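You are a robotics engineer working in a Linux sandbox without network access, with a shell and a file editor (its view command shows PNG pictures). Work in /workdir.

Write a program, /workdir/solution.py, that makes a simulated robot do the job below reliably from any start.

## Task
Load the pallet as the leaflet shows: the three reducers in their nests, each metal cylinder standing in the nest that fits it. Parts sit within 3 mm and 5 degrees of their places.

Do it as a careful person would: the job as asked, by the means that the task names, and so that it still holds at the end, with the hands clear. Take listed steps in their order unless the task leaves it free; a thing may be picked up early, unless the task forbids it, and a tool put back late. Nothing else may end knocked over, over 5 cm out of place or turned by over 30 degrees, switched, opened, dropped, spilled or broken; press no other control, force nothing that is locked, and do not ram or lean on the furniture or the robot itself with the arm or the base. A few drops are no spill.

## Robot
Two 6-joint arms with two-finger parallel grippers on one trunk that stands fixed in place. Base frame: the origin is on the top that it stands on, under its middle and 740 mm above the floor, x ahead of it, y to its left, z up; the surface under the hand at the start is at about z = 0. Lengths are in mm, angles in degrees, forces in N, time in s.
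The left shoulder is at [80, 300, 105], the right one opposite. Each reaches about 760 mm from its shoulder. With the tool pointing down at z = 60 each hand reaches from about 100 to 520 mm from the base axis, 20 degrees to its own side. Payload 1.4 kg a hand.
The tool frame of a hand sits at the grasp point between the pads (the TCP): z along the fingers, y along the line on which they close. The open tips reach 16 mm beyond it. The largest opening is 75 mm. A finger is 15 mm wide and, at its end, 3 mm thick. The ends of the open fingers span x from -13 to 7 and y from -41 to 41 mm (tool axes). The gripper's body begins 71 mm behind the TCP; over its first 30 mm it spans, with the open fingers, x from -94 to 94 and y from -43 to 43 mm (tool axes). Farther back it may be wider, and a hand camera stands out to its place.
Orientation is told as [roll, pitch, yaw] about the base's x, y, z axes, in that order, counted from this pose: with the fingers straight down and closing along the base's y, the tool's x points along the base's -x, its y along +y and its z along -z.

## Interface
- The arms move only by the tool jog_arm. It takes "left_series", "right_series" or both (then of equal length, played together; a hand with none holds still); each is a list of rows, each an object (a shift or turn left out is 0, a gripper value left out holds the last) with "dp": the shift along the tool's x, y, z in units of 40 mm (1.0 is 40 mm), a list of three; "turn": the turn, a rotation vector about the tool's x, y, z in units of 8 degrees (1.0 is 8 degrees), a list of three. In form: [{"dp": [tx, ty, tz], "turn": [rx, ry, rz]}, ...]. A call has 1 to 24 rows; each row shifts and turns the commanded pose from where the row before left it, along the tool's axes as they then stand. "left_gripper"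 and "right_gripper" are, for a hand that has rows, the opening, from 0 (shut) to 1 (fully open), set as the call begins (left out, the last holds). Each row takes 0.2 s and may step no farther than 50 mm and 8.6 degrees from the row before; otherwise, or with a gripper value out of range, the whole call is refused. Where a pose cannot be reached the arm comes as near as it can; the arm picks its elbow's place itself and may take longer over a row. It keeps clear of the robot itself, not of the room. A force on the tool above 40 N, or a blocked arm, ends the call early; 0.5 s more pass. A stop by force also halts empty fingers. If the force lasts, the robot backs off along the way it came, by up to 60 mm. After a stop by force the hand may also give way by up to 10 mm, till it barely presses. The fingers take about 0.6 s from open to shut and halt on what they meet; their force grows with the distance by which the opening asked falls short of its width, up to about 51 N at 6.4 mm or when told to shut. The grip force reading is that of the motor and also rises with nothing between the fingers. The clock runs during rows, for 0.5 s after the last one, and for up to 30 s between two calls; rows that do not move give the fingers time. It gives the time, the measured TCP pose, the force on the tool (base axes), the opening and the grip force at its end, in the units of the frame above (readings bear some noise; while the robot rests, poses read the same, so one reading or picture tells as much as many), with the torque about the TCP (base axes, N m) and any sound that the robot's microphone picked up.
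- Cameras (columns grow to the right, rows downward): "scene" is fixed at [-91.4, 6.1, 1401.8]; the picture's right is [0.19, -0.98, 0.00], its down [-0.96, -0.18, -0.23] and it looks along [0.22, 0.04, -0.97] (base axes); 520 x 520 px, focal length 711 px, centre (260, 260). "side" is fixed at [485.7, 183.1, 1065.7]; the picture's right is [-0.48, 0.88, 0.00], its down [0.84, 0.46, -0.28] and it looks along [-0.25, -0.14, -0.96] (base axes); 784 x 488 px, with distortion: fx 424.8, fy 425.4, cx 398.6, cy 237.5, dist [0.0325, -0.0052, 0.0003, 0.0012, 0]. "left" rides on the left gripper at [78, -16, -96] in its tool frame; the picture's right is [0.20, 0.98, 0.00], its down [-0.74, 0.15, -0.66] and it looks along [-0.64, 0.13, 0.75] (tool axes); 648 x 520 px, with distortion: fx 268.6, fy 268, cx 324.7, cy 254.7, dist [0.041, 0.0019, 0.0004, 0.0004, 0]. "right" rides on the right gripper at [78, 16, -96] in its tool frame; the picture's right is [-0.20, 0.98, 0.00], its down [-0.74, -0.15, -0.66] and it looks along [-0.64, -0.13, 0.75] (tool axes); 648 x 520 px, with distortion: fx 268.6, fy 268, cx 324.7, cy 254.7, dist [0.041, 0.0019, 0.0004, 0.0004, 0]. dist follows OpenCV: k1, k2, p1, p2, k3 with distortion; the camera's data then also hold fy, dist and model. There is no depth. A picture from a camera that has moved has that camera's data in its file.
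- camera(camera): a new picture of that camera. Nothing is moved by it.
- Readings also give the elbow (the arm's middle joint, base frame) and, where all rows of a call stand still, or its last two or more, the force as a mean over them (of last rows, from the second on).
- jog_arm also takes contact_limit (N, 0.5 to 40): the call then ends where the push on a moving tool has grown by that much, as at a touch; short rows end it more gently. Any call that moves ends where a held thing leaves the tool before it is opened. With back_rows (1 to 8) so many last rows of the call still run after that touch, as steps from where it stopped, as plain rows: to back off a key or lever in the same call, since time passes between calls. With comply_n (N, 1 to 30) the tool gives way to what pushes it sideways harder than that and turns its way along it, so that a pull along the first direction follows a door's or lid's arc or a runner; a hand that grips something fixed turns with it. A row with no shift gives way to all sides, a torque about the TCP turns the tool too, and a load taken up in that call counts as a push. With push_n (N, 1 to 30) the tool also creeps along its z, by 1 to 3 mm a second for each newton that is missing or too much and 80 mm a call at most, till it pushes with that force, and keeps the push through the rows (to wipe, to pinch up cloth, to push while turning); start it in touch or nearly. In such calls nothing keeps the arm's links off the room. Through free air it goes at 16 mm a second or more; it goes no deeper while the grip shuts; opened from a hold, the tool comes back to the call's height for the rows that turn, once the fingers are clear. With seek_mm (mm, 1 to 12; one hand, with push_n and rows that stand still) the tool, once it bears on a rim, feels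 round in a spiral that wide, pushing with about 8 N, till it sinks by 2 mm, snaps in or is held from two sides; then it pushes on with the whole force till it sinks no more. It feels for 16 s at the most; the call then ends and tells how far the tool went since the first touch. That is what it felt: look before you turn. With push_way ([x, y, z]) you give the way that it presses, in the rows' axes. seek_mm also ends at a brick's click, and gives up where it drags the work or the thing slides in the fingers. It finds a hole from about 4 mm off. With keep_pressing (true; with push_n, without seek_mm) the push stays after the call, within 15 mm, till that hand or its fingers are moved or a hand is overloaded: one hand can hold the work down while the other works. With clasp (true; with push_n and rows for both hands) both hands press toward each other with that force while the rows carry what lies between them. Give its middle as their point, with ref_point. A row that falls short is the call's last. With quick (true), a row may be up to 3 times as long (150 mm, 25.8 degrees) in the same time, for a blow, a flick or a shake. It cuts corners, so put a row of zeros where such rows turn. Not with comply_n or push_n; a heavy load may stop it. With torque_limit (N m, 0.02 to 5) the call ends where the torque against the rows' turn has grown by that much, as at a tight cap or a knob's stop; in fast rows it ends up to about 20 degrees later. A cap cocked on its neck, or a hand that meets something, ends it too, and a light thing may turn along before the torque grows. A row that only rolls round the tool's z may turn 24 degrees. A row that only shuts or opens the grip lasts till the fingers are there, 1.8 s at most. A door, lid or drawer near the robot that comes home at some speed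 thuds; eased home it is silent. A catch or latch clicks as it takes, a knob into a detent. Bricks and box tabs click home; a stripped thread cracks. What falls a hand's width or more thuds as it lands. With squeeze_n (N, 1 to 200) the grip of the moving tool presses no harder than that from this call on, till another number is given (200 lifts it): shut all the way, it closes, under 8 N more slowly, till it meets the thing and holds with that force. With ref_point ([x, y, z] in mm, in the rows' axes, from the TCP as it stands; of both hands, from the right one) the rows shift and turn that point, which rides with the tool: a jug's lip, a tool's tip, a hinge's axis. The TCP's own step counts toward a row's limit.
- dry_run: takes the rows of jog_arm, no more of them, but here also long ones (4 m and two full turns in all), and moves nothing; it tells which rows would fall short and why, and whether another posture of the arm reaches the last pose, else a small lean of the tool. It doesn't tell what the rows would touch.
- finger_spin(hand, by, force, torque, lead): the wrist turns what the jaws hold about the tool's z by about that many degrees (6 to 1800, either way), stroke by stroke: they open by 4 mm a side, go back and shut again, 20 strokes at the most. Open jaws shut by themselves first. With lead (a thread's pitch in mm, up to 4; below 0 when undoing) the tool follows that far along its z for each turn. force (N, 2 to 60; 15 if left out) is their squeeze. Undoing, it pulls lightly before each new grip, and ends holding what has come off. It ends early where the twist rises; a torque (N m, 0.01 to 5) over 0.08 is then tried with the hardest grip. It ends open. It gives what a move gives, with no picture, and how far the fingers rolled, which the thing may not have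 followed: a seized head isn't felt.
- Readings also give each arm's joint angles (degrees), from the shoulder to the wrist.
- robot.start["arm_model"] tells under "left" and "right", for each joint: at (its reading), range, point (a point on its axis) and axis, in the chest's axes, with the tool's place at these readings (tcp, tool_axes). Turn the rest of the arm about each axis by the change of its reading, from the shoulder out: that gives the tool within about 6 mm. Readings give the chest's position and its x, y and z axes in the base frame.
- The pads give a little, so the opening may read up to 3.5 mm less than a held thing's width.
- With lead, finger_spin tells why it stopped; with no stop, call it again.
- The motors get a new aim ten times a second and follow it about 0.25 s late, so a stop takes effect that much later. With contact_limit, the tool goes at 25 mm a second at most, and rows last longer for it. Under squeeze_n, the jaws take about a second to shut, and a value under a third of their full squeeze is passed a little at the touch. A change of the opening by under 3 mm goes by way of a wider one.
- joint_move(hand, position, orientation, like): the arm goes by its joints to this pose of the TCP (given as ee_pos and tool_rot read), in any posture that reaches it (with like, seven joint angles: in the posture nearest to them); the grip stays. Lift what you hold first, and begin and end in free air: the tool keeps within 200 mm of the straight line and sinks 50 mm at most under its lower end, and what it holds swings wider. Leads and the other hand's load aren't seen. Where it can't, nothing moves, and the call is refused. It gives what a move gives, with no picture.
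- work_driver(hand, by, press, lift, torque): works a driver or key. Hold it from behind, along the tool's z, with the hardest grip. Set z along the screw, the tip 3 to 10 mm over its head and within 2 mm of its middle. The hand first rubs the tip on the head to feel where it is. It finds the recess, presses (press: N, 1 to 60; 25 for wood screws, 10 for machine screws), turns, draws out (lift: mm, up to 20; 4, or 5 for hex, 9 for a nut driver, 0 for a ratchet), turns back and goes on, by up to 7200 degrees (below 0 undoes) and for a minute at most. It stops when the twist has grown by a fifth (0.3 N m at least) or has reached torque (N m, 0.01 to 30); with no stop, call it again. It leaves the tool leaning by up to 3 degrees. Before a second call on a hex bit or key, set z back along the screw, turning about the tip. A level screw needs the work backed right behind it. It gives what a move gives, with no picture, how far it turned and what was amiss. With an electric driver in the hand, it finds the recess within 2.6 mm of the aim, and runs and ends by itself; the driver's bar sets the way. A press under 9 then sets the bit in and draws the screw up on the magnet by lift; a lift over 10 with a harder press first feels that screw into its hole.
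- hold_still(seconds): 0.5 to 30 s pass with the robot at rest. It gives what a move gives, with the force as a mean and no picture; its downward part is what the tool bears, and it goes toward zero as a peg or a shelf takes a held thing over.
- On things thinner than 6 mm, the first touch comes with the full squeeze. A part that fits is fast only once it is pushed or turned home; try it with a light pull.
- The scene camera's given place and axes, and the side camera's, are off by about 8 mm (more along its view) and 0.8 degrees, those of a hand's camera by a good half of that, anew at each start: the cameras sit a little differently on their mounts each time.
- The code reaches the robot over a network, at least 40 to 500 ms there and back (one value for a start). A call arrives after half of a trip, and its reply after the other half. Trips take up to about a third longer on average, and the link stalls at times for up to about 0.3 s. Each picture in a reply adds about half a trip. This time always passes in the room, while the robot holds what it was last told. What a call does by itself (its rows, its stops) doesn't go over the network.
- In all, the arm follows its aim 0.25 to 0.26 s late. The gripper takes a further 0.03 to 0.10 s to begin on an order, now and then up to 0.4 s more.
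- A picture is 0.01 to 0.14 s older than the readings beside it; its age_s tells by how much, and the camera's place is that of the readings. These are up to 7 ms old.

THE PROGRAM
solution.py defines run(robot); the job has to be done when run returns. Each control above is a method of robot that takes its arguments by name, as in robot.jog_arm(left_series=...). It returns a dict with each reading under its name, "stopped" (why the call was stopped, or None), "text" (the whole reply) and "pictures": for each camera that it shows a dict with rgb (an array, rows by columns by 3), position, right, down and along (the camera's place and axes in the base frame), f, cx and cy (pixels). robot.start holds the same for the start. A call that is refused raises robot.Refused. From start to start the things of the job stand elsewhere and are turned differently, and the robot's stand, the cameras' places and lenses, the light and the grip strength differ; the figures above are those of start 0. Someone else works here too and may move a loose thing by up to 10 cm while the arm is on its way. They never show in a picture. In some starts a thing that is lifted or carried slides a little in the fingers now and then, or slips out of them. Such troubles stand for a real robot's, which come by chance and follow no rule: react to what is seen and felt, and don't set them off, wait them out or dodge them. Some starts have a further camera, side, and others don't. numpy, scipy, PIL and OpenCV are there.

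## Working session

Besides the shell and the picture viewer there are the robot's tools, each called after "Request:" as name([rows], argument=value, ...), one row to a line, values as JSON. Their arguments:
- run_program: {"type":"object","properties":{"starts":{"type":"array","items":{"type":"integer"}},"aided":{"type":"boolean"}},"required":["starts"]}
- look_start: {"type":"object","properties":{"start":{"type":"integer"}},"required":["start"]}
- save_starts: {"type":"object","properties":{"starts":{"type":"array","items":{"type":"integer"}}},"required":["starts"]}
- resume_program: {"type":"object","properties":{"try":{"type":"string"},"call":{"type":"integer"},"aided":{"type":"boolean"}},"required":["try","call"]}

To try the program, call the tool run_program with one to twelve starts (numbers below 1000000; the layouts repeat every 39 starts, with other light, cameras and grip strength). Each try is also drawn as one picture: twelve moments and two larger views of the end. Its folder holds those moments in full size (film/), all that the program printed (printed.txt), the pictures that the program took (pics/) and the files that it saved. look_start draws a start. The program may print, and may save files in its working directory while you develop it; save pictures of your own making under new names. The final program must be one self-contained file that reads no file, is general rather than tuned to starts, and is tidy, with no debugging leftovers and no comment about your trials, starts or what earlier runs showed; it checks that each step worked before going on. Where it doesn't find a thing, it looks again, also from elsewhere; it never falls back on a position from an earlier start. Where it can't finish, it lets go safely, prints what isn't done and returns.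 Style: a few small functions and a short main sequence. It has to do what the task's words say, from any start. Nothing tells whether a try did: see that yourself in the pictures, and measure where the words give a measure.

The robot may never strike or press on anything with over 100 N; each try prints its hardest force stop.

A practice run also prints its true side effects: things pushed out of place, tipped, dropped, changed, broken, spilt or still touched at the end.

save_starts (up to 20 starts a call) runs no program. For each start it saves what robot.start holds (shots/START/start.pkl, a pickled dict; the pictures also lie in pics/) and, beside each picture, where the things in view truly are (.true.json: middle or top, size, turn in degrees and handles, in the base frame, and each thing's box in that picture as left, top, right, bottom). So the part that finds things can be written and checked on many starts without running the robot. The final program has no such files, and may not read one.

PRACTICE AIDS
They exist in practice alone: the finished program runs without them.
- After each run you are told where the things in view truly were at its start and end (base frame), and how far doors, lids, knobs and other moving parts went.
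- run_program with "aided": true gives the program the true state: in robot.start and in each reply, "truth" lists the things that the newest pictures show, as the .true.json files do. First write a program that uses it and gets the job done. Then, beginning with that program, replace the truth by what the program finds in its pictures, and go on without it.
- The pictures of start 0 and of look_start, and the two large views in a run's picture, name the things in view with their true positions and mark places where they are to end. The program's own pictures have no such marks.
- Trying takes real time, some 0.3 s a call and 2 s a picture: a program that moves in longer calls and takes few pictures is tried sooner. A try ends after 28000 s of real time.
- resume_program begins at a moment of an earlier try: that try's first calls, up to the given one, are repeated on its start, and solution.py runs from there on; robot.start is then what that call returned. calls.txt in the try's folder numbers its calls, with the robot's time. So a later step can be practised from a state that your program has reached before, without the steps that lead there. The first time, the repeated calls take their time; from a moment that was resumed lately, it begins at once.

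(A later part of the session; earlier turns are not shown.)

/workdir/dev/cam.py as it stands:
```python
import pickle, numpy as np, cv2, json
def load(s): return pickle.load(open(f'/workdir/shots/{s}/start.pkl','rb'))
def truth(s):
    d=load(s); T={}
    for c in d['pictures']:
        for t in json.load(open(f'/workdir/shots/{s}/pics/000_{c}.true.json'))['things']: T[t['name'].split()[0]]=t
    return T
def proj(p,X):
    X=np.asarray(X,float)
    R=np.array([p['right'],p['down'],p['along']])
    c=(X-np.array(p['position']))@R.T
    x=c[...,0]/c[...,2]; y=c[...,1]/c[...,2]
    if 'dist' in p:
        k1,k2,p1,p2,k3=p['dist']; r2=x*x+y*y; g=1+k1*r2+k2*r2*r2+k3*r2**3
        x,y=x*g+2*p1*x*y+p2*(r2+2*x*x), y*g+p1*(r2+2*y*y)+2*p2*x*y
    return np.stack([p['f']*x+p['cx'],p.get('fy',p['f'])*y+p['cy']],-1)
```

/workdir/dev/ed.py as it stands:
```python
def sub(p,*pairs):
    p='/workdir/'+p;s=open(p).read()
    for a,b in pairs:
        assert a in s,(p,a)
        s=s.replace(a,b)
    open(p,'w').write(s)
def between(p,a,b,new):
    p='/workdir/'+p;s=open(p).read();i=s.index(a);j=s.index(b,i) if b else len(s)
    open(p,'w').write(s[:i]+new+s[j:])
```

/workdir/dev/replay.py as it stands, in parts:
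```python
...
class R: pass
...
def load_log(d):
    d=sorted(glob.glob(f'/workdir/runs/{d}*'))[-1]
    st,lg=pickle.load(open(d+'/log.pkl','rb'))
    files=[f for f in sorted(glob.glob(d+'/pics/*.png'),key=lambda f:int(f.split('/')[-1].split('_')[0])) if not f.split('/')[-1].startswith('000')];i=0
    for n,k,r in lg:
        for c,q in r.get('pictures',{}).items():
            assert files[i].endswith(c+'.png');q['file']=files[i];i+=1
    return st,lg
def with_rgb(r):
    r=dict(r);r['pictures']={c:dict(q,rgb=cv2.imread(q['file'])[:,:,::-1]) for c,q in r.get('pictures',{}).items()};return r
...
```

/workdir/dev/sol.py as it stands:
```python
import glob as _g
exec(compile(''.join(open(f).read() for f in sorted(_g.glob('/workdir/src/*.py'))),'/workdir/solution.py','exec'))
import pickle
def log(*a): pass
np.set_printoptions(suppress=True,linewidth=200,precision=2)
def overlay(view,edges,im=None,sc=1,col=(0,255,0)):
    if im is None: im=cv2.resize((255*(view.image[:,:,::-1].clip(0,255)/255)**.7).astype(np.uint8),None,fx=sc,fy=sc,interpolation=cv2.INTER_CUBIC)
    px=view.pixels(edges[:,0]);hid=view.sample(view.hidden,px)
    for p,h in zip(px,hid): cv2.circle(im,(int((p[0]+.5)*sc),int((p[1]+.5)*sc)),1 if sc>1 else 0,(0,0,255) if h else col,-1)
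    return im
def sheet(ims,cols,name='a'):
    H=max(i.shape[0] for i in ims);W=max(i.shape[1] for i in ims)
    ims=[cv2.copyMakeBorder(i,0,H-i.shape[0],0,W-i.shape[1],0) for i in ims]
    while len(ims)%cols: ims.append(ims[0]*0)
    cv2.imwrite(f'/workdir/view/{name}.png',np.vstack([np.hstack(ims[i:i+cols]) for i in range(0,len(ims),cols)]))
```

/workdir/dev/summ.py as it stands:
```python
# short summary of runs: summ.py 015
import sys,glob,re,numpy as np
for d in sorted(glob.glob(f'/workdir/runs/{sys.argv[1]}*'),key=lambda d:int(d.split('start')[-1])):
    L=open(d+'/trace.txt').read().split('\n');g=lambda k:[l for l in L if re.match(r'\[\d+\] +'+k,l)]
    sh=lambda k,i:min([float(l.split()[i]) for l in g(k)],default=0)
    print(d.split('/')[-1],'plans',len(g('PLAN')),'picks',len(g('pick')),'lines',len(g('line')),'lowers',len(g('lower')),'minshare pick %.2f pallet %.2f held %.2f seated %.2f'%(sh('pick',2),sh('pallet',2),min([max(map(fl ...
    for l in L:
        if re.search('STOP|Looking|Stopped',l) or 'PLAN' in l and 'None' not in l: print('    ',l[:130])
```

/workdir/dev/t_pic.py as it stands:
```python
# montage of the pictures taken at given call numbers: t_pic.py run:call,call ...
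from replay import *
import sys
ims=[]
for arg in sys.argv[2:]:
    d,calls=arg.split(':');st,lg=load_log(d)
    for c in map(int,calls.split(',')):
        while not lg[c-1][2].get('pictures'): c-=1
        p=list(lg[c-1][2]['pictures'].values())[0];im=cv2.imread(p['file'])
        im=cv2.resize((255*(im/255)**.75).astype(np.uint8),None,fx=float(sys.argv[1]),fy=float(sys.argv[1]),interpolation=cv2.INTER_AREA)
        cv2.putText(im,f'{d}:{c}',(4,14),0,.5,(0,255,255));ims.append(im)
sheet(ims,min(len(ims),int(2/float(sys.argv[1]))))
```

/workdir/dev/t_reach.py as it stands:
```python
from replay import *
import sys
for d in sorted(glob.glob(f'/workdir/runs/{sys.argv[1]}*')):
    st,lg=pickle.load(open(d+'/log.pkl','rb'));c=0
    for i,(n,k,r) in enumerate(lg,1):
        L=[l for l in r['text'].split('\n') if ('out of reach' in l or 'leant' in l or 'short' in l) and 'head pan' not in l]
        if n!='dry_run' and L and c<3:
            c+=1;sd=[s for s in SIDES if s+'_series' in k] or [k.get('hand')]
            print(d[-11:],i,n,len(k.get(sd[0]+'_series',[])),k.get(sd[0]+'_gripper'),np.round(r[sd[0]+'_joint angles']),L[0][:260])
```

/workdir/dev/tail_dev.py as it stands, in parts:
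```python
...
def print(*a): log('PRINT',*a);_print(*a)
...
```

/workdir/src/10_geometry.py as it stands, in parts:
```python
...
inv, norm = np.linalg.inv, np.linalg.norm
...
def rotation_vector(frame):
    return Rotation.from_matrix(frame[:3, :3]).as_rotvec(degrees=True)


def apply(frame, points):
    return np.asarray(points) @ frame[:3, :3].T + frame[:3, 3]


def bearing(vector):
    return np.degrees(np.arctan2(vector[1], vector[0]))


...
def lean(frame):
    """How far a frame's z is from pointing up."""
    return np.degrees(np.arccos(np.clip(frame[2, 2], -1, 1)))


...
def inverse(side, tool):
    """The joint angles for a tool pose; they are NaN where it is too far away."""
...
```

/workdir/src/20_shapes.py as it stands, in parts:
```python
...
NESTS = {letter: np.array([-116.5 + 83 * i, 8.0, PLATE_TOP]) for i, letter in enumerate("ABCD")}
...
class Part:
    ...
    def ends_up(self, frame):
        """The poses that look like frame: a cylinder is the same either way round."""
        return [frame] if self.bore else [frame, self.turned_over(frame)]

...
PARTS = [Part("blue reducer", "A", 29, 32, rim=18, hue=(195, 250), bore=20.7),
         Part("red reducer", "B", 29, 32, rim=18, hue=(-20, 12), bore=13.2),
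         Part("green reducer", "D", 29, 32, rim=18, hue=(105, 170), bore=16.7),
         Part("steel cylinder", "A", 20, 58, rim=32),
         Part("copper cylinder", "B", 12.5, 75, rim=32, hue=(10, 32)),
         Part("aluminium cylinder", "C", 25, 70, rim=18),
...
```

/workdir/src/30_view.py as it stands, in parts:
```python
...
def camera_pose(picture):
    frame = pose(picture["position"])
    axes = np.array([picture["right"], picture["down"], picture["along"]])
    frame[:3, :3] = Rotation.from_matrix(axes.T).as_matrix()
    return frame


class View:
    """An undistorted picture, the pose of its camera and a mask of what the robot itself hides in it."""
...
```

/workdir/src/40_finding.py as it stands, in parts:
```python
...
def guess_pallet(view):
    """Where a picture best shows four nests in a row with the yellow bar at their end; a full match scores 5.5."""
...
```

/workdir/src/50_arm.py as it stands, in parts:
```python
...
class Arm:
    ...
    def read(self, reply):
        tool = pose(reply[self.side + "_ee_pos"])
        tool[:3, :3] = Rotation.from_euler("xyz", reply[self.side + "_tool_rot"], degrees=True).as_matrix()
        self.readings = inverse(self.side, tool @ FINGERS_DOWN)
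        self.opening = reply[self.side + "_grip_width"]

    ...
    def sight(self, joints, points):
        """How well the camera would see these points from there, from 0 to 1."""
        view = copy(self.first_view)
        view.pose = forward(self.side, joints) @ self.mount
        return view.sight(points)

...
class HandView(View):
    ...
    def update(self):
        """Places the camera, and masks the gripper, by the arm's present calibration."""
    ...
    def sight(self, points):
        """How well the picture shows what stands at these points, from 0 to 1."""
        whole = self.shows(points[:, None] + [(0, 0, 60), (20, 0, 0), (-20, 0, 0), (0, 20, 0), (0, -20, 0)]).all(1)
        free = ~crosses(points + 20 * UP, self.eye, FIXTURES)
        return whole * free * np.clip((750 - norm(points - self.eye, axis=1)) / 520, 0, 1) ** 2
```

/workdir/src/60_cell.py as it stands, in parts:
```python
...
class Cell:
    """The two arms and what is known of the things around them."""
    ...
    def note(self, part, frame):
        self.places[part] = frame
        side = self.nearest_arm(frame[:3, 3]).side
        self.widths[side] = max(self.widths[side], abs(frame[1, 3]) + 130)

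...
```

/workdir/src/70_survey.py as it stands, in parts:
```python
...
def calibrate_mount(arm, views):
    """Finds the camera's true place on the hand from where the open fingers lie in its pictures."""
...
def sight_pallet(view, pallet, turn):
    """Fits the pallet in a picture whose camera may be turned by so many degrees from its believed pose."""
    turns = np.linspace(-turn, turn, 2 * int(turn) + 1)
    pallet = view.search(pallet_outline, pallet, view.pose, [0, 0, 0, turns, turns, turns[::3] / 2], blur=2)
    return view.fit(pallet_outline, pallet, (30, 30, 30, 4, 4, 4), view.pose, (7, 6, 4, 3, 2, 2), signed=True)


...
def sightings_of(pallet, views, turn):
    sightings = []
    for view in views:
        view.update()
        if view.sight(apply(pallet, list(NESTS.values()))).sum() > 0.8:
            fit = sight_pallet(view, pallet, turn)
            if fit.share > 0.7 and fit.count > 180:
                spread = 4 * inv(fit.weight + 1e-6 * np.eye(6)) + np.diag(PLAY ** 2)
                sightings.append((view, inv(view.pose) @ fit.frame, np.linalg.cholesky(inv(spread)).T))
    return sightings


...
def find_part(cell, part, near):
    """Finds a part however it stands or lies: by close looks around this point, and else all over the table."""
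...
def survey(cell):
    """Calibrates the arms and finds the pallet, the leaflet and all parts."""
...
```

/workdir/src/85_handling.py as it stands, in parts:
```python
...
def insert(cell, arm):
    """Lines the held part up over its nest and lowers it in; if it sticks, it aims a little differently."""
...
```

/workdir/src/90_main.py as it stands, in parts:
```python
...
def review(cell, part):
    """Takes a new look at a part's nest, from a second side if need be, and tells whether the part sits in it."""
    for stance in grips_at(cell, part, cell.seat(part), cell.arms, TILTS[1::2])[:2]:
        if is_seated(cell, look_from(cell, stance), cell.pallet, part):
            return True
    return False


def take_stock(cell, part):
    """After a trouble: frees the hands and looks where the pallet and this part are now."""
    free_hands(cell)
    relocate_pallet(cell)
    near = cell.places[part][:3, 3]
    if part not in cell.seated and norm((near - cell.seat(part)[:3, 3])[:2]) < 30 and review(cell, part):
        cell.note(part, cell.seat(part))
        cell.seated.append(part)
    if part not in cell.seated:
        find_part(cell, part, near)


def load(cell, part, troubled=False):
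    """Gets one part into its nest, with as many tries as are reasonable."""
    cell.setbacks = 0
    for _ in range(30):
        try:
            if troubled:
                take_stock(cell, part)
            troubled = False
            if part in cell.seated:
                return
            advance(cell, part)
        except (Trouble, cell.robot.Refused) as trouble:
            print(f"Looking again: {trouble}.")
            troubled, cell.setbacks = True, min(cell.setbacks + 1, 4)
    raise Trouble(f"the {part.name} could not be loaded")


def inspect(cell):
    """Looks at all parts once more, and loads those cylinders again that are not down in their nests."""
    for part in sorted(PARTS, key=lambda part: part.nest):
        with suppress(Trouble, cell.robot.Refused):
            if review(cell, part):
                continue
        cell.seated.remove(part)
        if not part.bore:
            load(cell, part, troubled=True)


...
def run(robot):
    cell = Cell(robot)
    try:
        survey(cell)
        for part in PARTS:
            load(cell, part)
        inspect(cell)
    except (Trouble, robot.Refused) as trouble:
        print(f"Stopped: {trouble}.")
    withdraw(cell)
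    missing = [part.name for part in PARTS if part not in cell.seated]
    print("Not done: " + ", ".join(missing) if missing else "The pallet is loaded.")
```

View /workdir/view/a.png

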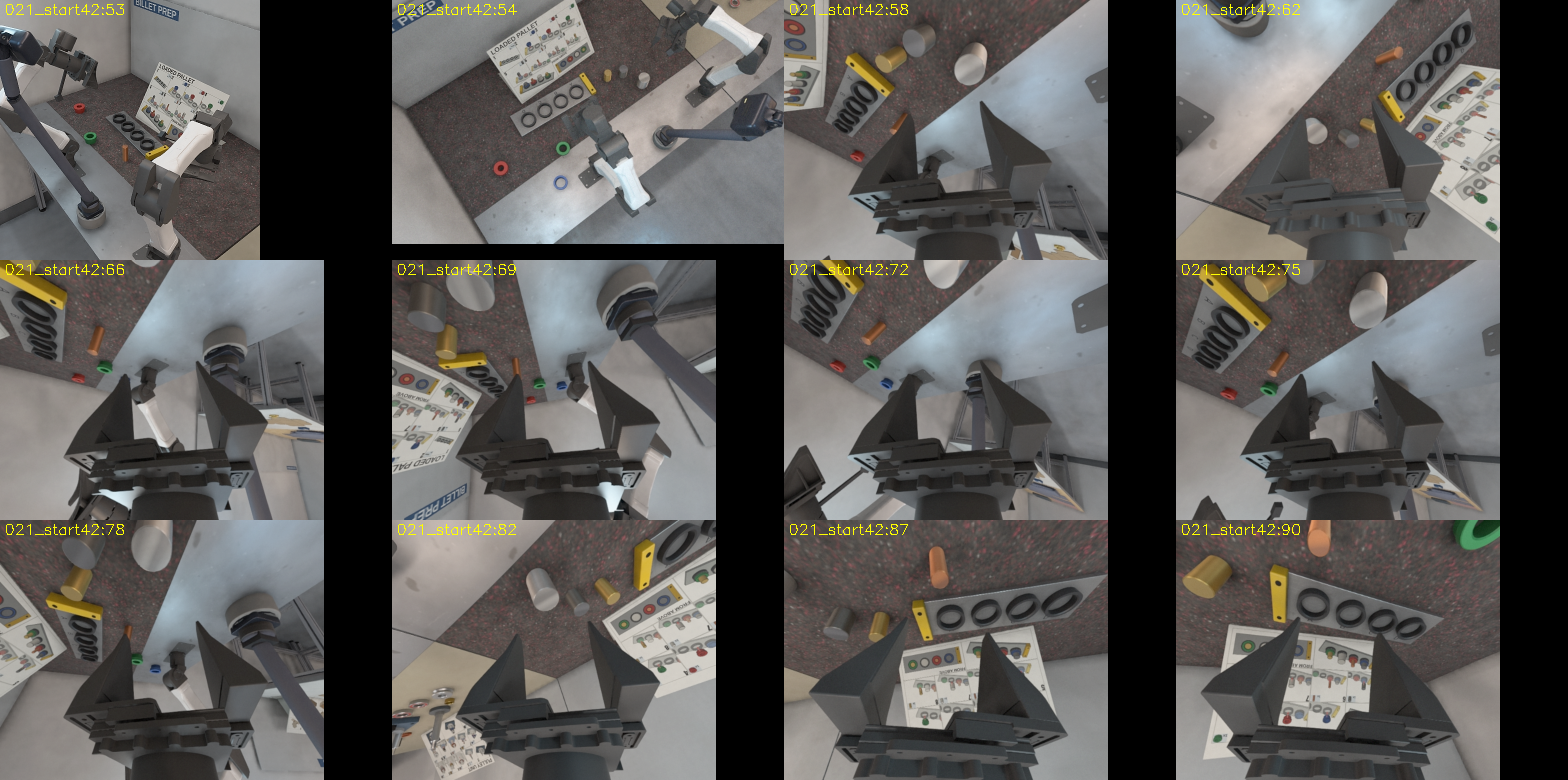

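```bash
cd /workdir/dev && cat > t_sight.py <<'EOF'
# replays a run's survey pictures and prints the pallet fits
from replay import *
import sys
def survey_views(d):
    st,lg=load_log(d);r=R();r.start=st;cell=Cell(r);A={a.side:a for a in cell.arms};views=[];fixed=[]
    for i,(n,k,rep) in enumerate(lg,1):
        if n=='camera':
            c=k['camera'];p=with_rgb(rep)['pictures'][c]
            if c in A:
                a=A[c];a.readings=inverse(c,camera_pose(p)@inv(a.given_mount));views.append(HandView(p,a));views[-1].call=i
            else: fixed.append(View(p))
        elif 'left_ee_pos' in rep:
            if any(kk.endswith('gripper') for kk in k): break
            for a in cell.arms:a.read(rep)
    return cell,fixed,views
if __name__=='__main__':
    cell,fixed,views=survey_views(sys.argv[1])
    g=[guess_pallet(v) for v in fixed];print([(round(s,2),f[:2,3],round(bearing(f[:,0]))) for s,f in g])
    cell.pallet=max(g,key=lambda g:g[0])[1]
    for arm in cell.arms: print(calibrate_mount(arm,[v for v in views[:16] if v.arm is arm]))
    for v in views:
        v.update();s=v.sight(apply(cell.pallet,list(NESTS.values()))).sum()
        if s>0.05:
            f=sight_pallet(v,cell.pallet,9);m=inv(v.pose)@f.frame@inv(cell.pallet)@v.pose
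            print(v.call,v.arm.side,'sight %.2f share %.2f count %d'%(s,f.share,f.count),m[:3,3],rotation_vector(m),'dist',int(norm(v.eye-cell.pallet[:3,3])))
EOF
OMP_NUM_THREADS=1 python3 t_sight.py 021_start42
```

```text
[(np.float32(4.47), array([425., 305.]), 87), (np.float32(5.15), array([415., 305.]), 84)]
0.9608475356978352
0.969309462915601
5 left sight 2.57 share 0.95 count 427 [-12.27  -6.97   0.02] [-3.67  1.85 -1.98] dist 336
8 left sight 1.83 share 0.99 count 422 [-10.55  -8.12  -5.69] [-2.14 -0.21 -4.63] dist 333
11 left sight 1.38 share 0.98 count 286 [-1.32 -5.76 -6.  ] [-1.05 -0.5  -5.41] dist 291
14 left sight 1.54 share 0.97 count 215 [-3.15 -4.72 -7.84] [-0.99  0.46 -5.43] dist 266
17 left sight 0.53 share 0.97 count 177 [-3.18 -6.36 -9.88] [-1.25  0.06 -5.39] dist 328
20 left sight 2.00 share 0.97 count 424 [ -7.54 -10.19  -6.71] [ 0.15 -1.6  -5.04] dist 387
23 left sight 0.73 share 0.96 count 300 [-24.79 -15.62  -4.64] [-0.3  -0.23 -5.49] dist 489
26 left sight 0.29 share 0.95 count 228 [-26.23 -21.2    5.05] [-1.23 -1.71 -4.62] dist 530
58 right sight 0.59 share 0.80 count 279 [-13.22 -14.43  -3.67] [ 1.68  1.34 -2.23] dist 566
62 right sight 0.56 share 0.94 count 384 [-0.51 12.62 18.82] [-0.35  0.97 -2.62] dist 568
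66 right sight 0.61 share 0.81 count 230 [-18.44 -10.73 -11.42] [ 1.45  2.17 -1.31] dist 562
69 right sight 0.32 share 0.81 count 191 [-29.54  -4.07  -0.77] [ 1.58  1.74 -1.98] dist 618
72 right sight 0.44 share 0.78 count 258 [-12.66 -17.89 -11.64] [ 1.2   1.86 -1.58] dist 596
75 right sight 0.79 share 0.78 count 273 [-12.02 -11.35  -7.07] [ 1.7   2.12 -1.85] dist 532
78 right sight 0.59 share 0.76 count 229 [-21.54  -9.63  -1.82] [ 1.5   1.68 -2.32] dist 567
82 right sight 0.32 share 0.96 count 118 [-4.58  7.43 26.55] [-0.66  2.54 -1.17] dist 543
87 left sight 2.13 share 0.98 count 439 [-24.23   0.67   8.02] [-2.96  1.68 -3.6 ] dist 373
90 left sight 2.41 share 0.98 count 434 [-20.8   -5.26   0.89] [-2.85  0.77 -3.95] dist 349
```

```bash
cd /workdir && python3 dev/summ.py 021 | cut -c1-150; python3 dev/t_ins.py 021 | head -20; cd dev; OMP_NUM_THREADS=1 python3 t_reach.py 021 2>&1 | tail -20 | cut -c1-300
```

```text
021_start40 plans 8 picks 24 lines 22 lowers 17 minshare pick 0.22 pallet 0.81 held 0.70 seated 0.71
     [264] PRINT Looking again: the aluminium cylinder is no longer where it was seen.
021_start41 plans 7 picks 23 lines 25 lowers 17 minshare pick 0.73 pallet 0.78 held 0.66 seated 0.71
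021_start42 plans 0 picks 0 lines 0 lowers 0 minshare pick 0.00 pallet 0.00 held 0.00 seated 0.00
     [90] PRINT Stopped: a hand camera does not see the pallet.
021_start70 plans 8 picks 24 lines 27 lowers 17 minshare pick 0.07 pallet 0.83 held 0.62 seated 0.47
     [79] PRINT Looking again: the blue reducer is no longer where it was seen.
021_start71 plans 7 picks 21 lines 34 lowers 17 minshare pick 0.63 pallet 0.75 held 0.67 seated 0.39
     [224] PRINT Looking again: the steel cylinder is not seen down in its nest.
021_start72 plans 7 picks 21 lines 24 lowers 17 minshare pick 0.61 pallet 0.81 held 0.70 seated 0.75
021_start73 plans 8 picks 23 lines 32 lowers 17 minshare pick 0.12 pallet 0.76 held 0.73 seated 0.76
     [176] PRINT Looking again: the steel cylinder is no longer where it was seen.
021_start74 plans 7 picks 23 lines 31 lowers 16 minshare pick 0.67 pallet 0.66 held 0.61 seated 0.64
021_start75 plans 9 picks 28 lines 23 lowers 20 minshare pick 0.50 pallet 0.56 held 0.40 seated 0.26
     [116] STOP 212.80 stopped in row 16 (right hand): the held thing left the tool; the commanded pose is now the measured one
     [117] PRINT Looking again: the blue reducer slipped out of the fingers.
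     [272] PLAN blue reducer right 10.70 -45.00 [ 240.0 -210.0    0.0    0.0]
021_start76 plans 7 picks 22 lines 26 lowers 17 minshare pick 0.53 pallet 0.76 held 0.71 seated 0.65
021_start77 plans 8 picks 27 lines 25 lowers 21 minshare pick 0.69 pallet 0.73 held 0.62 seated 0.64
     [379] PLAN aluminium cylinder right 1.53 18.00 [360.0  50.0   0.0   0.0]
021_start78 plans 9 picks 30 lines 25 lowers 17 minshare pick 0.58 pallet 0.73 held 0.63 seated 0.46
     [309] PRINT Looking again: the right arm was stopped short of its goal.
     [361] PRINT Looking again: the right arm was stopped short of its goal.
77 insertions; failed 0
021_start41 brass OK  [0.9, 0.7, 35.4] (0,0,30) (-1,0,13) (-0,0,1)
021_start73 brass OK  [0.1, -1.2, 36.1] (-1,-1,31) (-2,-1,11) (-2,0,2)
021_start74 coppe OK  [0.5, 2.1, 36.8] (-1,0,32) (-1,1,12) (-1,-0,2)

x [-2.1,-1.6):0/8 [-1.6,-1.3):0/9 [-1.3,-0.9):0/18 [-0.9,-0.5):0/20 [-0.5,-0.1):0/14 [-0.1,0.3):0/8
y [-1.5,-0.9):0/7 [-0.9,-0.6):0/10 [-0.6,-0.1):0/21 [-0.1,0.4):0/17 [0.4,1.0):0/14 [1.0,2.1):0/8
h [0.4,3.8):0/8 [3.8,4.4):0/9 [4.4,5.1):0/18 [5.1,5.5):0/21 [5.5,6.3):0/13 [6.3,8.4):0/8
x1 [-2.6,-1.9):0/8 [-1.9,-1.6):0/9 [-1.6,-1.2):0/20 [-1.2,-0.8):0/19 [-0.8,-0.5):0/13 [-0.5,0.3):0/8
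y1 [-1.2,-0.7):0/7 [-0.7,-0.4):0/11 [-0.4,-0.1):0/18 [-0.1,0.4):0/21 [0.4,0.7):0/12 [0.7,1.2):0/8
ok: drift x -0.3181818181818181 0.7763931379169231 x1 -1.1961038961038961 0.597927493854312 y1 -0.03766233766233767 0.5369560578502377
021_start78 308 jog_arm 5 None [ 23. -31.   0. 141.  73.  69. -95.] right hand out of reach, approached as far as the arm can: row 3 (row 3: the arm would meet the robot's body; short by 4.0 mm and 0.0 degrees)
021_start78 360 jog_arm 5 None [ 23. -32.   0. 140.  74.  69. -95.] right hand out of reach, approached as far as the arm can: row 3 (row 3: the arm would meet the robot's body; short by 5.0 mm and 0.0 degrees)
```

```bash
cd /workdir && grep -H "seated" runs/021_*/trace.txt | awk '$5<0.66' | cut -c6-; grep -n -A12 "^\[29[0-9]\] PLAN\|^\[28[0-9]\] PLAN" runs/021_start78/trace.txt | cut -c1-120 | head -40; sed -n '300,312p' runs/021_start78/calls.txt | cut -c1-100
```

```text
021_start70/trace.txt:[249] seated steel cylinder 0.47 21 [ 0.1 -0.2  0.7]
021_start70/trace.txt:[368] seated copper cylinder 0.62 41 [-0.2  0.0 -0.1]
021_start71/trace.txt:[224] seated steel cylinder 0.39 14 [0.2 0.4 0.8]
021_start74/trace.txt:[521] seated copper cylinder 0.64 40 [ 0.0 -0.3  0.9]
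021_start75/trace.txt:[133] seated blue reducer 0.26 14 [ 0.3 -0.2  2.9]
021_start75/trace.txt:[137] seated blue reducer 0.33 18 [0.8 0.3 4.9]
021_start76/trace.txt:[359] seated aluminium cylinder 0.65 46 [-0.1 -0.3  1.5]
021_start77/trace.txt:[522] seated steel cylinder 0.64 32 [0.1 0.3 0.7]
021_start78/trace.txt:[248] seated steel cylinder 0.46 22 [0.4 0.0 1.3]
132:[297] PLAN aluminium cylinder right 4.76 18.00 None
133-[304] spot 0.77 [-2.0 -4.0  0.0]
134-[304] pick 0.72 [ 172.7 -233.8    3.3] 0.00
135-[304]     miss [-12.8  51.9  96.6]
136-[306] pick 0.86 [ 174.8 -231.3    4.4] 0.00
137-[306]     miss [-2.9 -3.7 44.3]
138-[309] PRINT Looking again: the right arm was stopped short of its goal.
139-[322] pallet 0.93 403 [1.4 0.3 1.2] [-0.4 -0.3  0.0]
140-[322] pallet 0.93 390 [1.8 0.6 1.6] [-0.4 -0.3 -0.0]
141-[336] locate aluminium cylinder 0.71 [ 175.8 -228.6    2.7] [ 0.0 -0.0  1.0]
142-[351] PLAN aluminium cylinder right 5.07 18.00 None
143-[356] spot 0.79 [-4.0 -2.0  0.0]
144-[356] pick 0.80 [ 172.7 -233.9    3.4] 0.00
300 394.2 s jog_arm
301 394.5 s dry_run
302 400.1 s jog_arm
303 401.4 s jog_arm
304 401.6 s camera
305 405.3 s jog_arm
306 405.5 s camera
307 407.4 s jog_arm
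308 408.7 s jog_arm
309 409.6 s joint_move
310 410.8 s jog_arm
311 411.9 s jog_arm
312 414.0 s jog_arm
```

```bash
cd /workdir/dev && OMP_NUM_THREADS=1 python3 t_pic.py 0.66 021_start70:249 021_start71:224 021_start78:248 021_start75:133,137 021_start78:306
```

```text
(no output)
```

View /workdir/view/a.png

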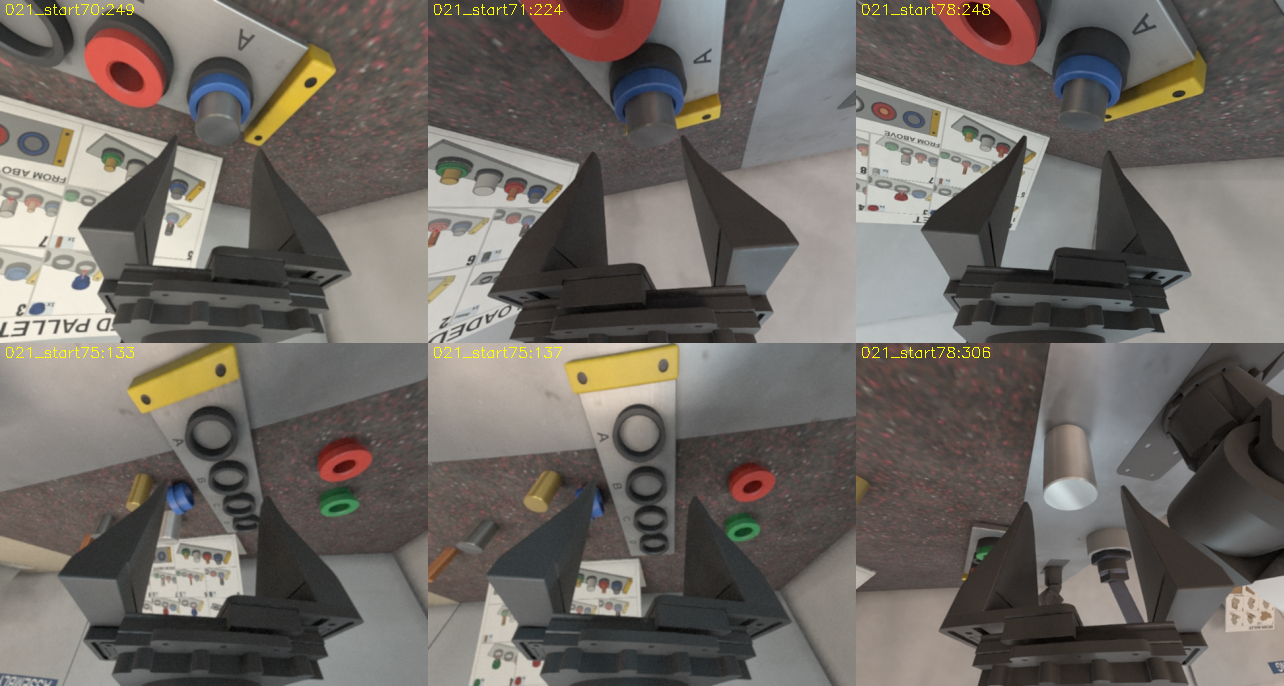

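```bash
cd /workdir && cat > /tmp/e.py <<'EOF'
import sys;sys.path.insert(0,'dev')
from ed import *
sub('src/70_survey.py',
 ("list(NESTS.values()))).sum() > 0.8:","list(NESTS.values()))).sum() > 0.25:"))
sub('src/90_main.py',
 ('''    near = cell.places[part][:3, 3]
    if part not in cell.seated and norm((near - cell.seat(part)[:3, 3])[:2]) < 30 and review(cell, part):
        cell.note(part, cell.seat(part))
        cell.seated.append(part)
    if part not in cell.seated:
        find_part(cell, part, near)
''','''    if part in cell.seated:
        return
    near, seat = cell.places[part][:3, 3], cell.seat(part)
    if norm((near - seat[:3, 3])[:2]) > 30 or not review(cell, part):
        find_part(cell, part, near)
        if not any(norm((end - seat)[:3, 3]) < 3 and lean(end) < 3 for end in part.ends_up(cell.places[part])):
            return
    cell.note(part, seat)
    cell.seated.append(part)
'''),
 ('''def inspect(cell):''','''def prepare(cell):
    """Surveys the workplace, and again if something was not found."""
    for _ in range(2):
        try:
            return survey(cell)
        except (Trouble, cell.robot.Refused) as trouble:
            print(f"Looking again: {trouble}.")
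    survey(cell)


def inspect(cell):'''),
 ("        survey(cell)\n        for part in PARTS:","        prepare(cell)\n        for part in PARTS:"))
EOF
python3 /tmp/e.py && sh dev/build.sh && python3 -c "import solution" && cat dev/t_surv.py | head -40
```

```text
from t_cases import *
import re
for d in sys.argv[1:]:
    cell,lg=state(d,0);hi=int(re.match(r'\[(\d+)',open(f'/workdir/runs/{d}/trace.txt').readline()).group(1))
    views=hand_views(cell,lg,1,hi);cell.places={};out=d[4:];t=time.time()
    for part in sorted(PARTS, key=lambda part: (part.hue is None, -part.radius)):
        c,x=true_frame(cell,lg,hi,part)
        spots=TABLE.reshape(-1,3);spots=spots[cell.gaps(balls(spots + 5 * UP, part.radius - 10))>0]
        poses=np.array(np.broadcast_arrays(spots+part.body[1]*UP,UP))
        P=best_poses(cell,part,views,poses,6,45,2)
        res=[confirm(cell,part,views,pose(m*(1,1,0))) for m in P[0]]
        ok=[norm((f[:2,3]-c[:2]))<20 for s,f in res]
        g=[(s,i) for i,((s,f),o) in enumerate(zip(res,ok)) if o];b=[s for (s,f),o in zip(res,ok) if not o]
        out+=f' {part.name[:2]} {g[0][0]:.2f}#{g[0][1]}/{max(b):.2f}' if g else f' {part.name[:2]} ----/{max(b):.2f}'
        cell.note(part,pose(c*(1,1,0)))
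    print(out,f'{time.time()-t:.0f}s',flush=True)
```

Request:
run_program(starts=[42,43,44,45,46,47,48,49,50,51,52,53], aided=false)

```text
start 42: the program ran to its end; ended at 646 s after 478 calls; force stops 0; side effects: none; picture: runs/022_start42/film.png
truly, at the start (base frame, mm): loading pallet middle [415.0, 298.0, 16.0], turned 86.0 degrees; blue reducer middle [110.0, 472.0, 16.0], turned -103.0 degrees; red reducer middle [307.0, 637.0, 16.0], turned 39.0 degrees; green reducer middle [221.0, 382.0, 16.0], turned 77.0 degrees; steel cylinder middle [350.0, -45.0, 29.0], turned 58.0 degrees; copper cylinder middle [275.0, 180.0, 38.0], turned 110.0 degrees; aluminium cylinder middle [259.0, -88.0, 35.0], turned -100.0 degrees; brass cylinder middle [375.0, 25.0, 33.0], turned -161.0 degrees; leaflet middle [606.0, 204.0, 133.0], turned -88.0 degrees
truly, at the end (base frame, mm): loading pallet middle [415.0, 298.0, 16.0], turned 86.0 degrees; blue reducer middle [399.0, 183.0, 30.0], turned 104.0 degrees; red reducer middle [403.0, 265.0, 30.0], turned -75.0 degrees; green reducer middle [416.0, 429.0, 30.0], turned 63.0 degrees; steel cylinder middle [399.0, 183.0, 43.0], turned 95.0 degrees; copper cylinder middle [403.0, 265.0, 52.0], turned 137.0 degrees; aluminium cylinder middle [410.0, 346.0, 49.0], turned -63.0 degrees; brass cylinder middle [416.0, 430.0, 47.0], turned -64.0 degrees
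Looking again: the aluminium cylinder slipped out of the fingers.
The pallet is loaded.

start 43: the program ran to its end; ended at 656 s after 418 calls; force stops 0; side effects: none; picture: runs/022_start43/film.png
truly, at the start (base frame, mm): loading pallet middle [319.0, 55.0, 16.0], turned 40.0 degrees; blue reducer middle [541.0, 323.0, 16.0], turned -80.0 degrees; red reducer middle [341.0, 295.0, 16.0], turned 24.0 degrees; green reducer middle [450.0, 292.0, 16.0], turned -19.0 degrees; steel cylinder middle [503.0, -296.0, 29.0], turned 111.0 degrees; copper cylinder middle [240.0, -301.0, 38.0], turned 175.0 degrees; aluminium cylinder middle [209.0, -201.0, 35.0], turned 83.0 degrees; brass cylinder middle [388.0, -200.0, 33.0], turned 104.0 degrees; leaflet middle [650.0, 46.0, 133.0], turned -96.0 degrees
truly, at the end (base frame, mm): loading pallet middle [319.0, 55.0, 16.0], turned 40.0 degrees; blue reducer middle [225.0, -13.0, 30.0], turned 169.0 degrees; red reducer middle [288.0, 40.0, 30.0], turned 24.0 degrees; green reducer middle [414.0, 144.0, 30.0], turned -20.0 degrees; steel cylinder middle [225.0, -13.0, 43.0], turned 170.0 degrees; copper cylinder middle [287.0, 40.0, 52.0], turned -105.0 degrees; aluminium cylinder middle [351.0, 92.0, 49.0], turned 64.0 degrees; brass cylinder middle [415.0, 144.0, 47.0], turned 114.0 degrees
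The pallet is loaded.

start 44: the program ran to its end; ended at 570 s after 515 calls; force stops 0; side effects: none; picture: runs/022_start44/film.png
truly, at the start (base frame, mm): loading pallet middle [280.0, 20.0, 16.0], turned 10.0 degrees; blue reducer middle [534.0, 169.0, 16.0], turned -78.0 degrees; red reducer middle [457.0, 309.0, 16.0], turned -39.0 degrees; green reducer middle [269.0, 196.0, 16.0], turned -76.0 degrees; steel cylinder middle [347.0, -414.0, 29.0], turned -98.0 degrees; copper cylinder middle [379.0, -355.0, 38.0], turned -175.0 degrees; aluminium cylinder middle [354.0, -251.0, 35.0], turned -129.0 degrees; brass cylinder middle [301.0, -582.0, 33.0], turned 170.0 degrees; leaflet middle [641.0, -209.0, 133.0], turned -84.0 degrees
truly, at the end (base frame, mm): loading pallet middle [280.0, 20.0, 16.0], turned 10.0 degrees; blue reducer middle [165.0, 7.0, 30.0], turned 153.0 degrees; red reducer middle [245.0, 22.0, 30.0], turned -68.0 degrees; green reducer middle [406.0, 50.0, 30.0], turned -83.0 degrees; steel cylinder middle [165.0, 7.0, 43.0], turned -99.0 degrees; copper cylinder middle [245.0, 22.0, 52.0], turned -105.0 degrees; aluminium cylinder middle [326.0, 36.0, 49.0], turned -99.0 degrees; brass cylinder middle [406.0, 50.0, 47.0], turned -89.0 degrees
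The pallet is loaded.

start 45: the program ran to its end; ended at 800 s after 530 calls; force stops 0; side effects: none; picture: runs/022_start45/film.png
truly, at the start (base frame, mm): loading pallet middle [291.0, 145.0, 16.0], turned -95.0 degrees; blue reducer middle [464.0, 190.0, 16.0], turned -163.0 degrees; red reducer middle [451.0, 304.0, 16.0], turned 111.0 degrees; green reducer middle [181.0, 483.0, 16.0], turned 18.0 degrees; steel cylinder middle [471.0, 8.0, 29.0], turned 97.0 degrees; copper cylinder middle [160.0, -224.0, 38.0], turned 148.0 degrees; aluminium cylinder middle [437.0, -193.0, 35.0], turned 5.0 degrees; brass cylinder middle [434.0, -84.0, 33.0], turned -89.0 degrees; leaflet middle [643.0, 190.0, 133.0], turned -89.0 degrees
truly, at the end (base frame, mm): loading pallet middle [291.0, 145.0, 16.0], turned -95.0 degrees; blue reducer middle [309.0, 259.0, 30.0], turned 153.0 degrees; red reducer middle [302.0, 177.0, 30.0], turned 58.0 degrees; green reducer middle [287.0, 14.0, 30.0], turned -118.0 degrees; steel cylinder middle [310.0, 259.0, 43.0], turned 113.0 degrees; copper cylinder middle [303.0, 177.0, 52.0], turned -126.0 degrees; aluminium cylinder middle [295.0, 96.0, 49.0], turned 62.0 degrees; brass cylinder middle [286.0, 14.0, 47.0], turned -43.0 degrees
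Looking again: the green reducer slipped out of the fingers.
The pallet is loaded.

start 46: the program ran to its end; ended at 1084 s after 833 calls; force stops 0; side effects: none; picture: runs/022_start46/film.png
truly, at the start (base frame, mm): loading pallet middle [266.0, -15.0, 16.0], turned 104.0 degrees; blue reducer middle [330.0, 283.0, 16.0], turned 33.0 degrees; red reducer middle [529.0, 254.0, 16.0], turned 22.0 degrees; green reducer middle [187.0, 278.0, 16.0], turned 94.0 degrees; steel cylinder middle [302.0, -298.0, 29.0], turned 132.0 degrees; copper cylinder middle [359.0, -409.0, 38.0], turned -55.0 degrees; aluminium cylinder middle [419.0, -61.0, 35.0], turned 20.0 degrees; brass cylinder middle [171.0, -371.0, 33.0], turned -44.0 degrees; leaflet middle [623.0, -82.0, 133.0], turned -86.0 degrees
truly, at the end (base frame, mm): loading pallet middle [266.0, -15.0, 16.0], turned 104.0 degrees; blue reducer middle [286.0, -129.0, 30.0], turned 67.0 degrees; red reducer middle [266.0, -50.0, 30.0], turned -19.0 degrees; green reducer middle [226.0, 110.0, 30.0], turned 15.0 degrees; steel cylinder middle [286.0, -129.0, 43.0], turned -165.0 degrees; copper cylinder middle [266.0, -50.0, 52.0], turned 20.0 degrees; aluminium cylinder middle [247.0, 30.0, 49.0], turned 13.0 degrees; brass cylinder middle [226.0, 110.0, 47.0], turned 100.0 degrees
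Looking again: the blue reducer is no longer where it was seen.
Looking again: the blue reducer slipped out of the fingers.
Looking again: the fingers did not get around the blue reducer.
The pallet is loaded.

start 47: the program ran to its end; ended at 562 s after 423 calls; force stops 0; side effects: none; picture: runs/022_start47/film.png
truly, at the start (base frame, mm): loading pallet middle [306.0, 108.0, 16.0], turned -87.0 degrees; blue reducer middle [446.0, 237.0, 16.0], turned -105.0 degrees; red reducer middle [424.0, 428.0, 16.0], turned -176.0 degrees; green reducer middle [177.0, 387.0, 16.0], turned -11.0 degrees; steel cylinder middle [428.0, 107.0, 29.0], turned 52.0 degrees; copper cylinder middle [395.0, -153.0, 38.0], turned -46.0 degrees; aluminium cylinder middle [434.0, -54.0, 35.0], turned 63.0 degrees; brass cylinder middle [387.0, -211.0, 33.0], turned 35.0 degrees; leaflet middle [604.0, 51.0, 133.0], turned -88.0 degrees
truly, at the end (base frame, mm): loading pallet middle [306.0, 108.0, 16.0], turned -87.0 degrees; blue reducer middle [308.0, 224.0, 30.0], turned -143.0 degrees; red reducer middle [313.0, 143.0, 30.0], turned 116.0 degrees; green reducer middle [322.0, -22.0, 30.0], turned -128.0 degrees; steel cylinder middle [308.0, 225.0, 43.0], turned 65.0 degrees; copper cylinder middle [313.0, 143.0, 52.0], turned -45.0 degrees; aluminium cylinder middle [317.0, 60.0, 49.0], turned 113.0 degrees; brass cylinder middle [323.0, -22.0, 47.0], turned 107.0 degrees
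Looking again: the aluminium cylinder slipped out of the fingers.
The pallet is loaded.

start 48: the program ran to its end; ended at 544 s after 585 calls; force stops 0; side effects: none; picture: runs/022_start48/film.png
truly, at the start (base frame, mm): loading pallet middle [289.0, -45.0, 16.0], turned 18.0 degrees; blue reducer middle [163.0, 123.0, 16.0], turned -155.0 degrees; red reducer middle [306.0, 299.0, 16.0], turned 32.0 degrees; green reducer middle [420.0, 222.0, 16.0], turned -129.0 degrees; steel cylinder middle [293.0, -231.0, 29.0], turned -28.0 degrees; copper cylinder middle [515.0, -361.0, 38.0], turned -79.0 degrees; aluminium cylinder middle [240.0, -465.0, 35.0], turned 42.0 degrees; brass cylinder middle [431.0, -414.0, 33.0], turned 51.0 degrees; leaflet middle [626.0, -92.0, 133.0], turned -85.0 degrees
truly, at the end (base frame, mm): loading pallet middle [289.0, -45.0, 16.0], turned 18.0 degrees; blue reducer middle [177.0, -74.0, 30.0], turned -176.0 degrees; red reducer middle [255.0, -48.0, 30.0], turned 12.0 degrees; green reducer middle [411.0, 2.0, 30.0], turned -142.0 degrees; steel cylinder middle [177.0, -74.0, 43.0], turned 11.0 degrees; copper cylinder middle [255.0, -48.0, 52.0], turned -21.0 degrees; aluminium cylinder middle [332.0, -23.0, 49.0], turned 129.0 degrees; brass cylinder middle [411.0, 2.0, 47.0], turned 119.0 degrees
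The pallet is loaded.

start 49: the program ran to its end; ended at 1018 s after 918 calls; force stops 0; side effects: none; picture: runs/022_start49/film.png
truly, at the start (base frame, mm): loading pallet middle [195.0, 57.0, 16.0], turned -86.0 degrees; blue reducer middle [455.0, 225.0, 16.0], turned 155.0 degrees; red reducer middle [278.0, 559.0, 16.0], turned -146.0 degrees; green reducer middle [336.0, 377.0, 16.0], turned -45.0 degrees; steel cylinder middle [482.0, -179.0, 29.0], turned -6.0 degrees; copper cylinder middle [423.0, 7.0, 38.0], turned -24.0 degrees; aluminium cylinder middle [408.0, -185.0, 35.0], turned -9.0 degrees; brass cylinder middle [371.0, 166.0, 33.0], turned 146.0 degrees; leaflet middle [646.0, 219.0, 133.0], turned -94.0 degrees
truly, at the end (base frame, mm): loading pallet middle [195.0, 57.0, 16.0], turned -86.0 degrees; blue reducer middle [196.0, 173.0, 30.0], turned 91.0 degrees; red reducer middle [201.0, 91.0, 30.0], turned 109.0 degrees; green reducer middle [211.0, -73.0, 30.0], turned -130.0 degrees; steel cylinder middle [195.0, 173.0, 43.0], turned 7.0 degrees; copper cylinder middle [201.0, 92.0, 52.0], turned -38.0 degrees; aluminium cylinder middle [206.0, 9.0, 49.0], turned 46.0 degrees; brass cylinder middle [212.0, -73.0, 47.0], turned -91.0 degrees
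Looking again: the steel cylinder is no longer where it was seen.
Looking again: the brass cylinder slipped out of the fingers.
The pallet is loaded.

start 50: the program ran to its end; ended at 599 s after 500 calls; force stops 0; side effects: none; picture: runs/022_start50/film.png
truly, at the start (base frame, mm): loading pallet middle [195.0, 76.0, 16.0], turned -94.0 degrees; blue reducer middle [179.0, 392.0, 16.0], turned -76.0 degrees; red reducer middle [340.0, 269.0, 16.0], turned 47.0 degrees; green reducer middle [366.0, 481.0, 16.0], turned 130.0 degrees; steel cylinder middle [310.0, -3.0, 29.0], turned -33.0 degrees; copper cylinder middle [381.0, -37.0, 38.0], turned -65.0 degrees; aluminium cylinder middle [395.0, 35.0, 35.0], turned -176.0 degrees; brass cylinder middle [300.0, -170.0, 33.0], turned 9.0 degrees; leaflet middle [545.0, 74.0, 133.0], turned -91.0 degrees
truly, at the end (base frame, mm): loading pallet middle [195.0, 76.0, 16.0], turned -94.0 degrees; blue reducer middle [212.0, 191.0, 30.0], turned 129.0 degrees; red reducer middle [206.0, 110.0, 30.0], turned 2.0 degrees; green reducer middle [194.0, -54.0, 30.0], turned 5.0 degrees; steel cylinder middle [212.0, 191.0, 43.0], turned -58.0 degrees; copper cylinder middle [206.0, 110.0, 52.0], turned -39.0 degrees; aluminium cylinder middle [199.0, 27.0, 49.0], turned 160.0 degrees; brass cylinder middle [195.0, -54.0, 47.0], turned 54.0 degrees
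Looking again: the green reducer is no longer where it was seen.
The pallet is loaded.

start 51: the program ran to its end; ended at 617 s after 444 calls; force stops 0; side effects: none; picture: runs/022_start51/film.png
truly, at the start (base frame, mm): loading pallet middle [291.0, -101.0, 16.0], turned -88.0 degrees; blue reducer middle [185.0, 288.0, 16.0], turned -160.0 degrees; red reducer middle [360.0, 352.0, 16.0], turned -93.0 degrees; green reducer middle [161.0, 112.0, 16.0], turned 95.0 degrees; steel cylinder middle [310.0, -346.0, 29.0], turned -75.0 degrees; copper cylinder middle [470.0, -303.0, 38.0], turned -172.0 degrees; aluminium cylinder middle [441.0, -120.0, 35.0], turned 43.0 degrees; brass cylinder middle [142.0, -555.0, 33.0], turned 178.0 degrees; leaflet middle [620.0, -156.0, 133.0], turned -85.0 degrees
truly, at the end (base frame, mm): loading pallet middle [291.0, -101.0, 16.0], turned -88.0 degrees; blue reducer middle [296.0, 14.0, 30.0], turned 101.0 degrees; red reducer middle [298.0, -68.0, 30.0], turned -162.0 degrees; green reducer middle [303.0, -232.0, 30.0], turned 56.0 degrees; steel cylinder middle [296.0, 14.0, 43.0], turned 5.0 degrees; copper cylinder middle [299.0, -68.0, 52.0], turned -122.0 degrees; aluminium cylinder middle [301.0, -149.0, 49.0], turned 83.0 degrees; brass cylinder middle [304.0, -232.0, 47.0], turned -92.0 degrees
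The pallet is loaded.

start 52: the program ran to its end; ended at 551 s after 423 calls; force stops 0; side effects: none; picture: runs/022_start52/film.png
truly, at the start (base frame, mm): loading pallet middle [195.0, 4.0, 16.0], turned 97.0 degrees; blue reducer middle [383.0, 61.0, 16.0], turned 27.0 degrees; red reducer middle [391.0, 384.0, 16.0], turned -167.0 degrees; green reducer middle [232.0, 524.0, 16.0], turned 150.0 degrees; steel cylinder middle [493.0, 2.0, 29.0], turned -44.0 degrees; copper cylinder middle [399.0, -135.0, 38.0], turned 124.0 degrees; aluminium cylinder middle [397.0, -64.0, 35.0], turned -153.0 degrees; brass cylinder middle [380.0, -327.0, 33.0], turned -84.0 degrees; leaflet middle [652.0, 111.0, 133.0], turned -92.0 degrees
truly, at the end (base frame, mm): loading pallet middle [195.0, 4.0, 16.0], turned 97.0 degrees; blue reducer middle [202.0, -112.0, 30.0], turned 31.0 degrees; red reducer middle [191.0, -30.0, 30.0], turned 109.0 degrees; green reducer middle [172.0, 132.0, 30.0], turned 57.0 degrees; steel cylinder middle [202.0, -112.0, 43.0], turned -7.0 degrees; copper cylinder middle [192.0, -31.0, 52.0], turned 101.0 degrees; aluminium cylinder middle [182.0, 51.0, 49.0], turned -175.0 degrees; brass cylinder middle [172.0, 132.0, 47.0], turned 2.0 degrees
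The pallet is loaded.

start 53: the program ran to its end; ended at 570 s after 370 calls; force stops 0; side effects: none; picture: runs/022_start53/film.png
truly, at the start (base frame, mm): loading pallet middle [245.0, 38.0, 16.0], turned -101.0 degrees; blue reducer middle [494.0, 66.0, 16.0], turned -100.0 degrees; red reducer middle [451.0, 302.0, 16.0], turned -142.0 degrees; green reducer middle [367.0, 538.0, 16.0], turned 102.0 degrees; steel cylinder middle [418.0, -5.0, 29.0], turned -177.0 degrees; copper cylinder middle [453.0, -62.0, 38.0], turned 46.0 degrees; aluminium cylinder middle [452.0, -368.0, 35.0], turned 79.0 degrees; brass cylinder middle [530.0, -222.0, 33.0], turned -100.0 degrees; leaflet middle [666.0, 54.0, 133.0], turned -93.0 degrees
truly, at the end (base frame, mm): loading pallet middle [245.0, 38.0, 16.0], turned -101.0 degrees; blue reducer middle [276.0, 150.0, 30.0], turned -131.0 degrees; red reducer middle [259.0, 69.0, 30.0], turned 155.0 degrees; green reducer middle [227.0, -92.0, 30.0], turned -9.0 degrees; steel cylinder middle [276.0, 150.0, 43.0], turned 171.0 degrees; copper cylinder middle [259.0, 69.0, 52.0], turned 83.0 degrees; aluminium cylinder middle [243.0, -11.0, 49.0], turned 148.0 degrees; brass cylinder middle [227.0, -91.0, 47.0], turned -42.0 degrees
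The pallet is loaded.
```

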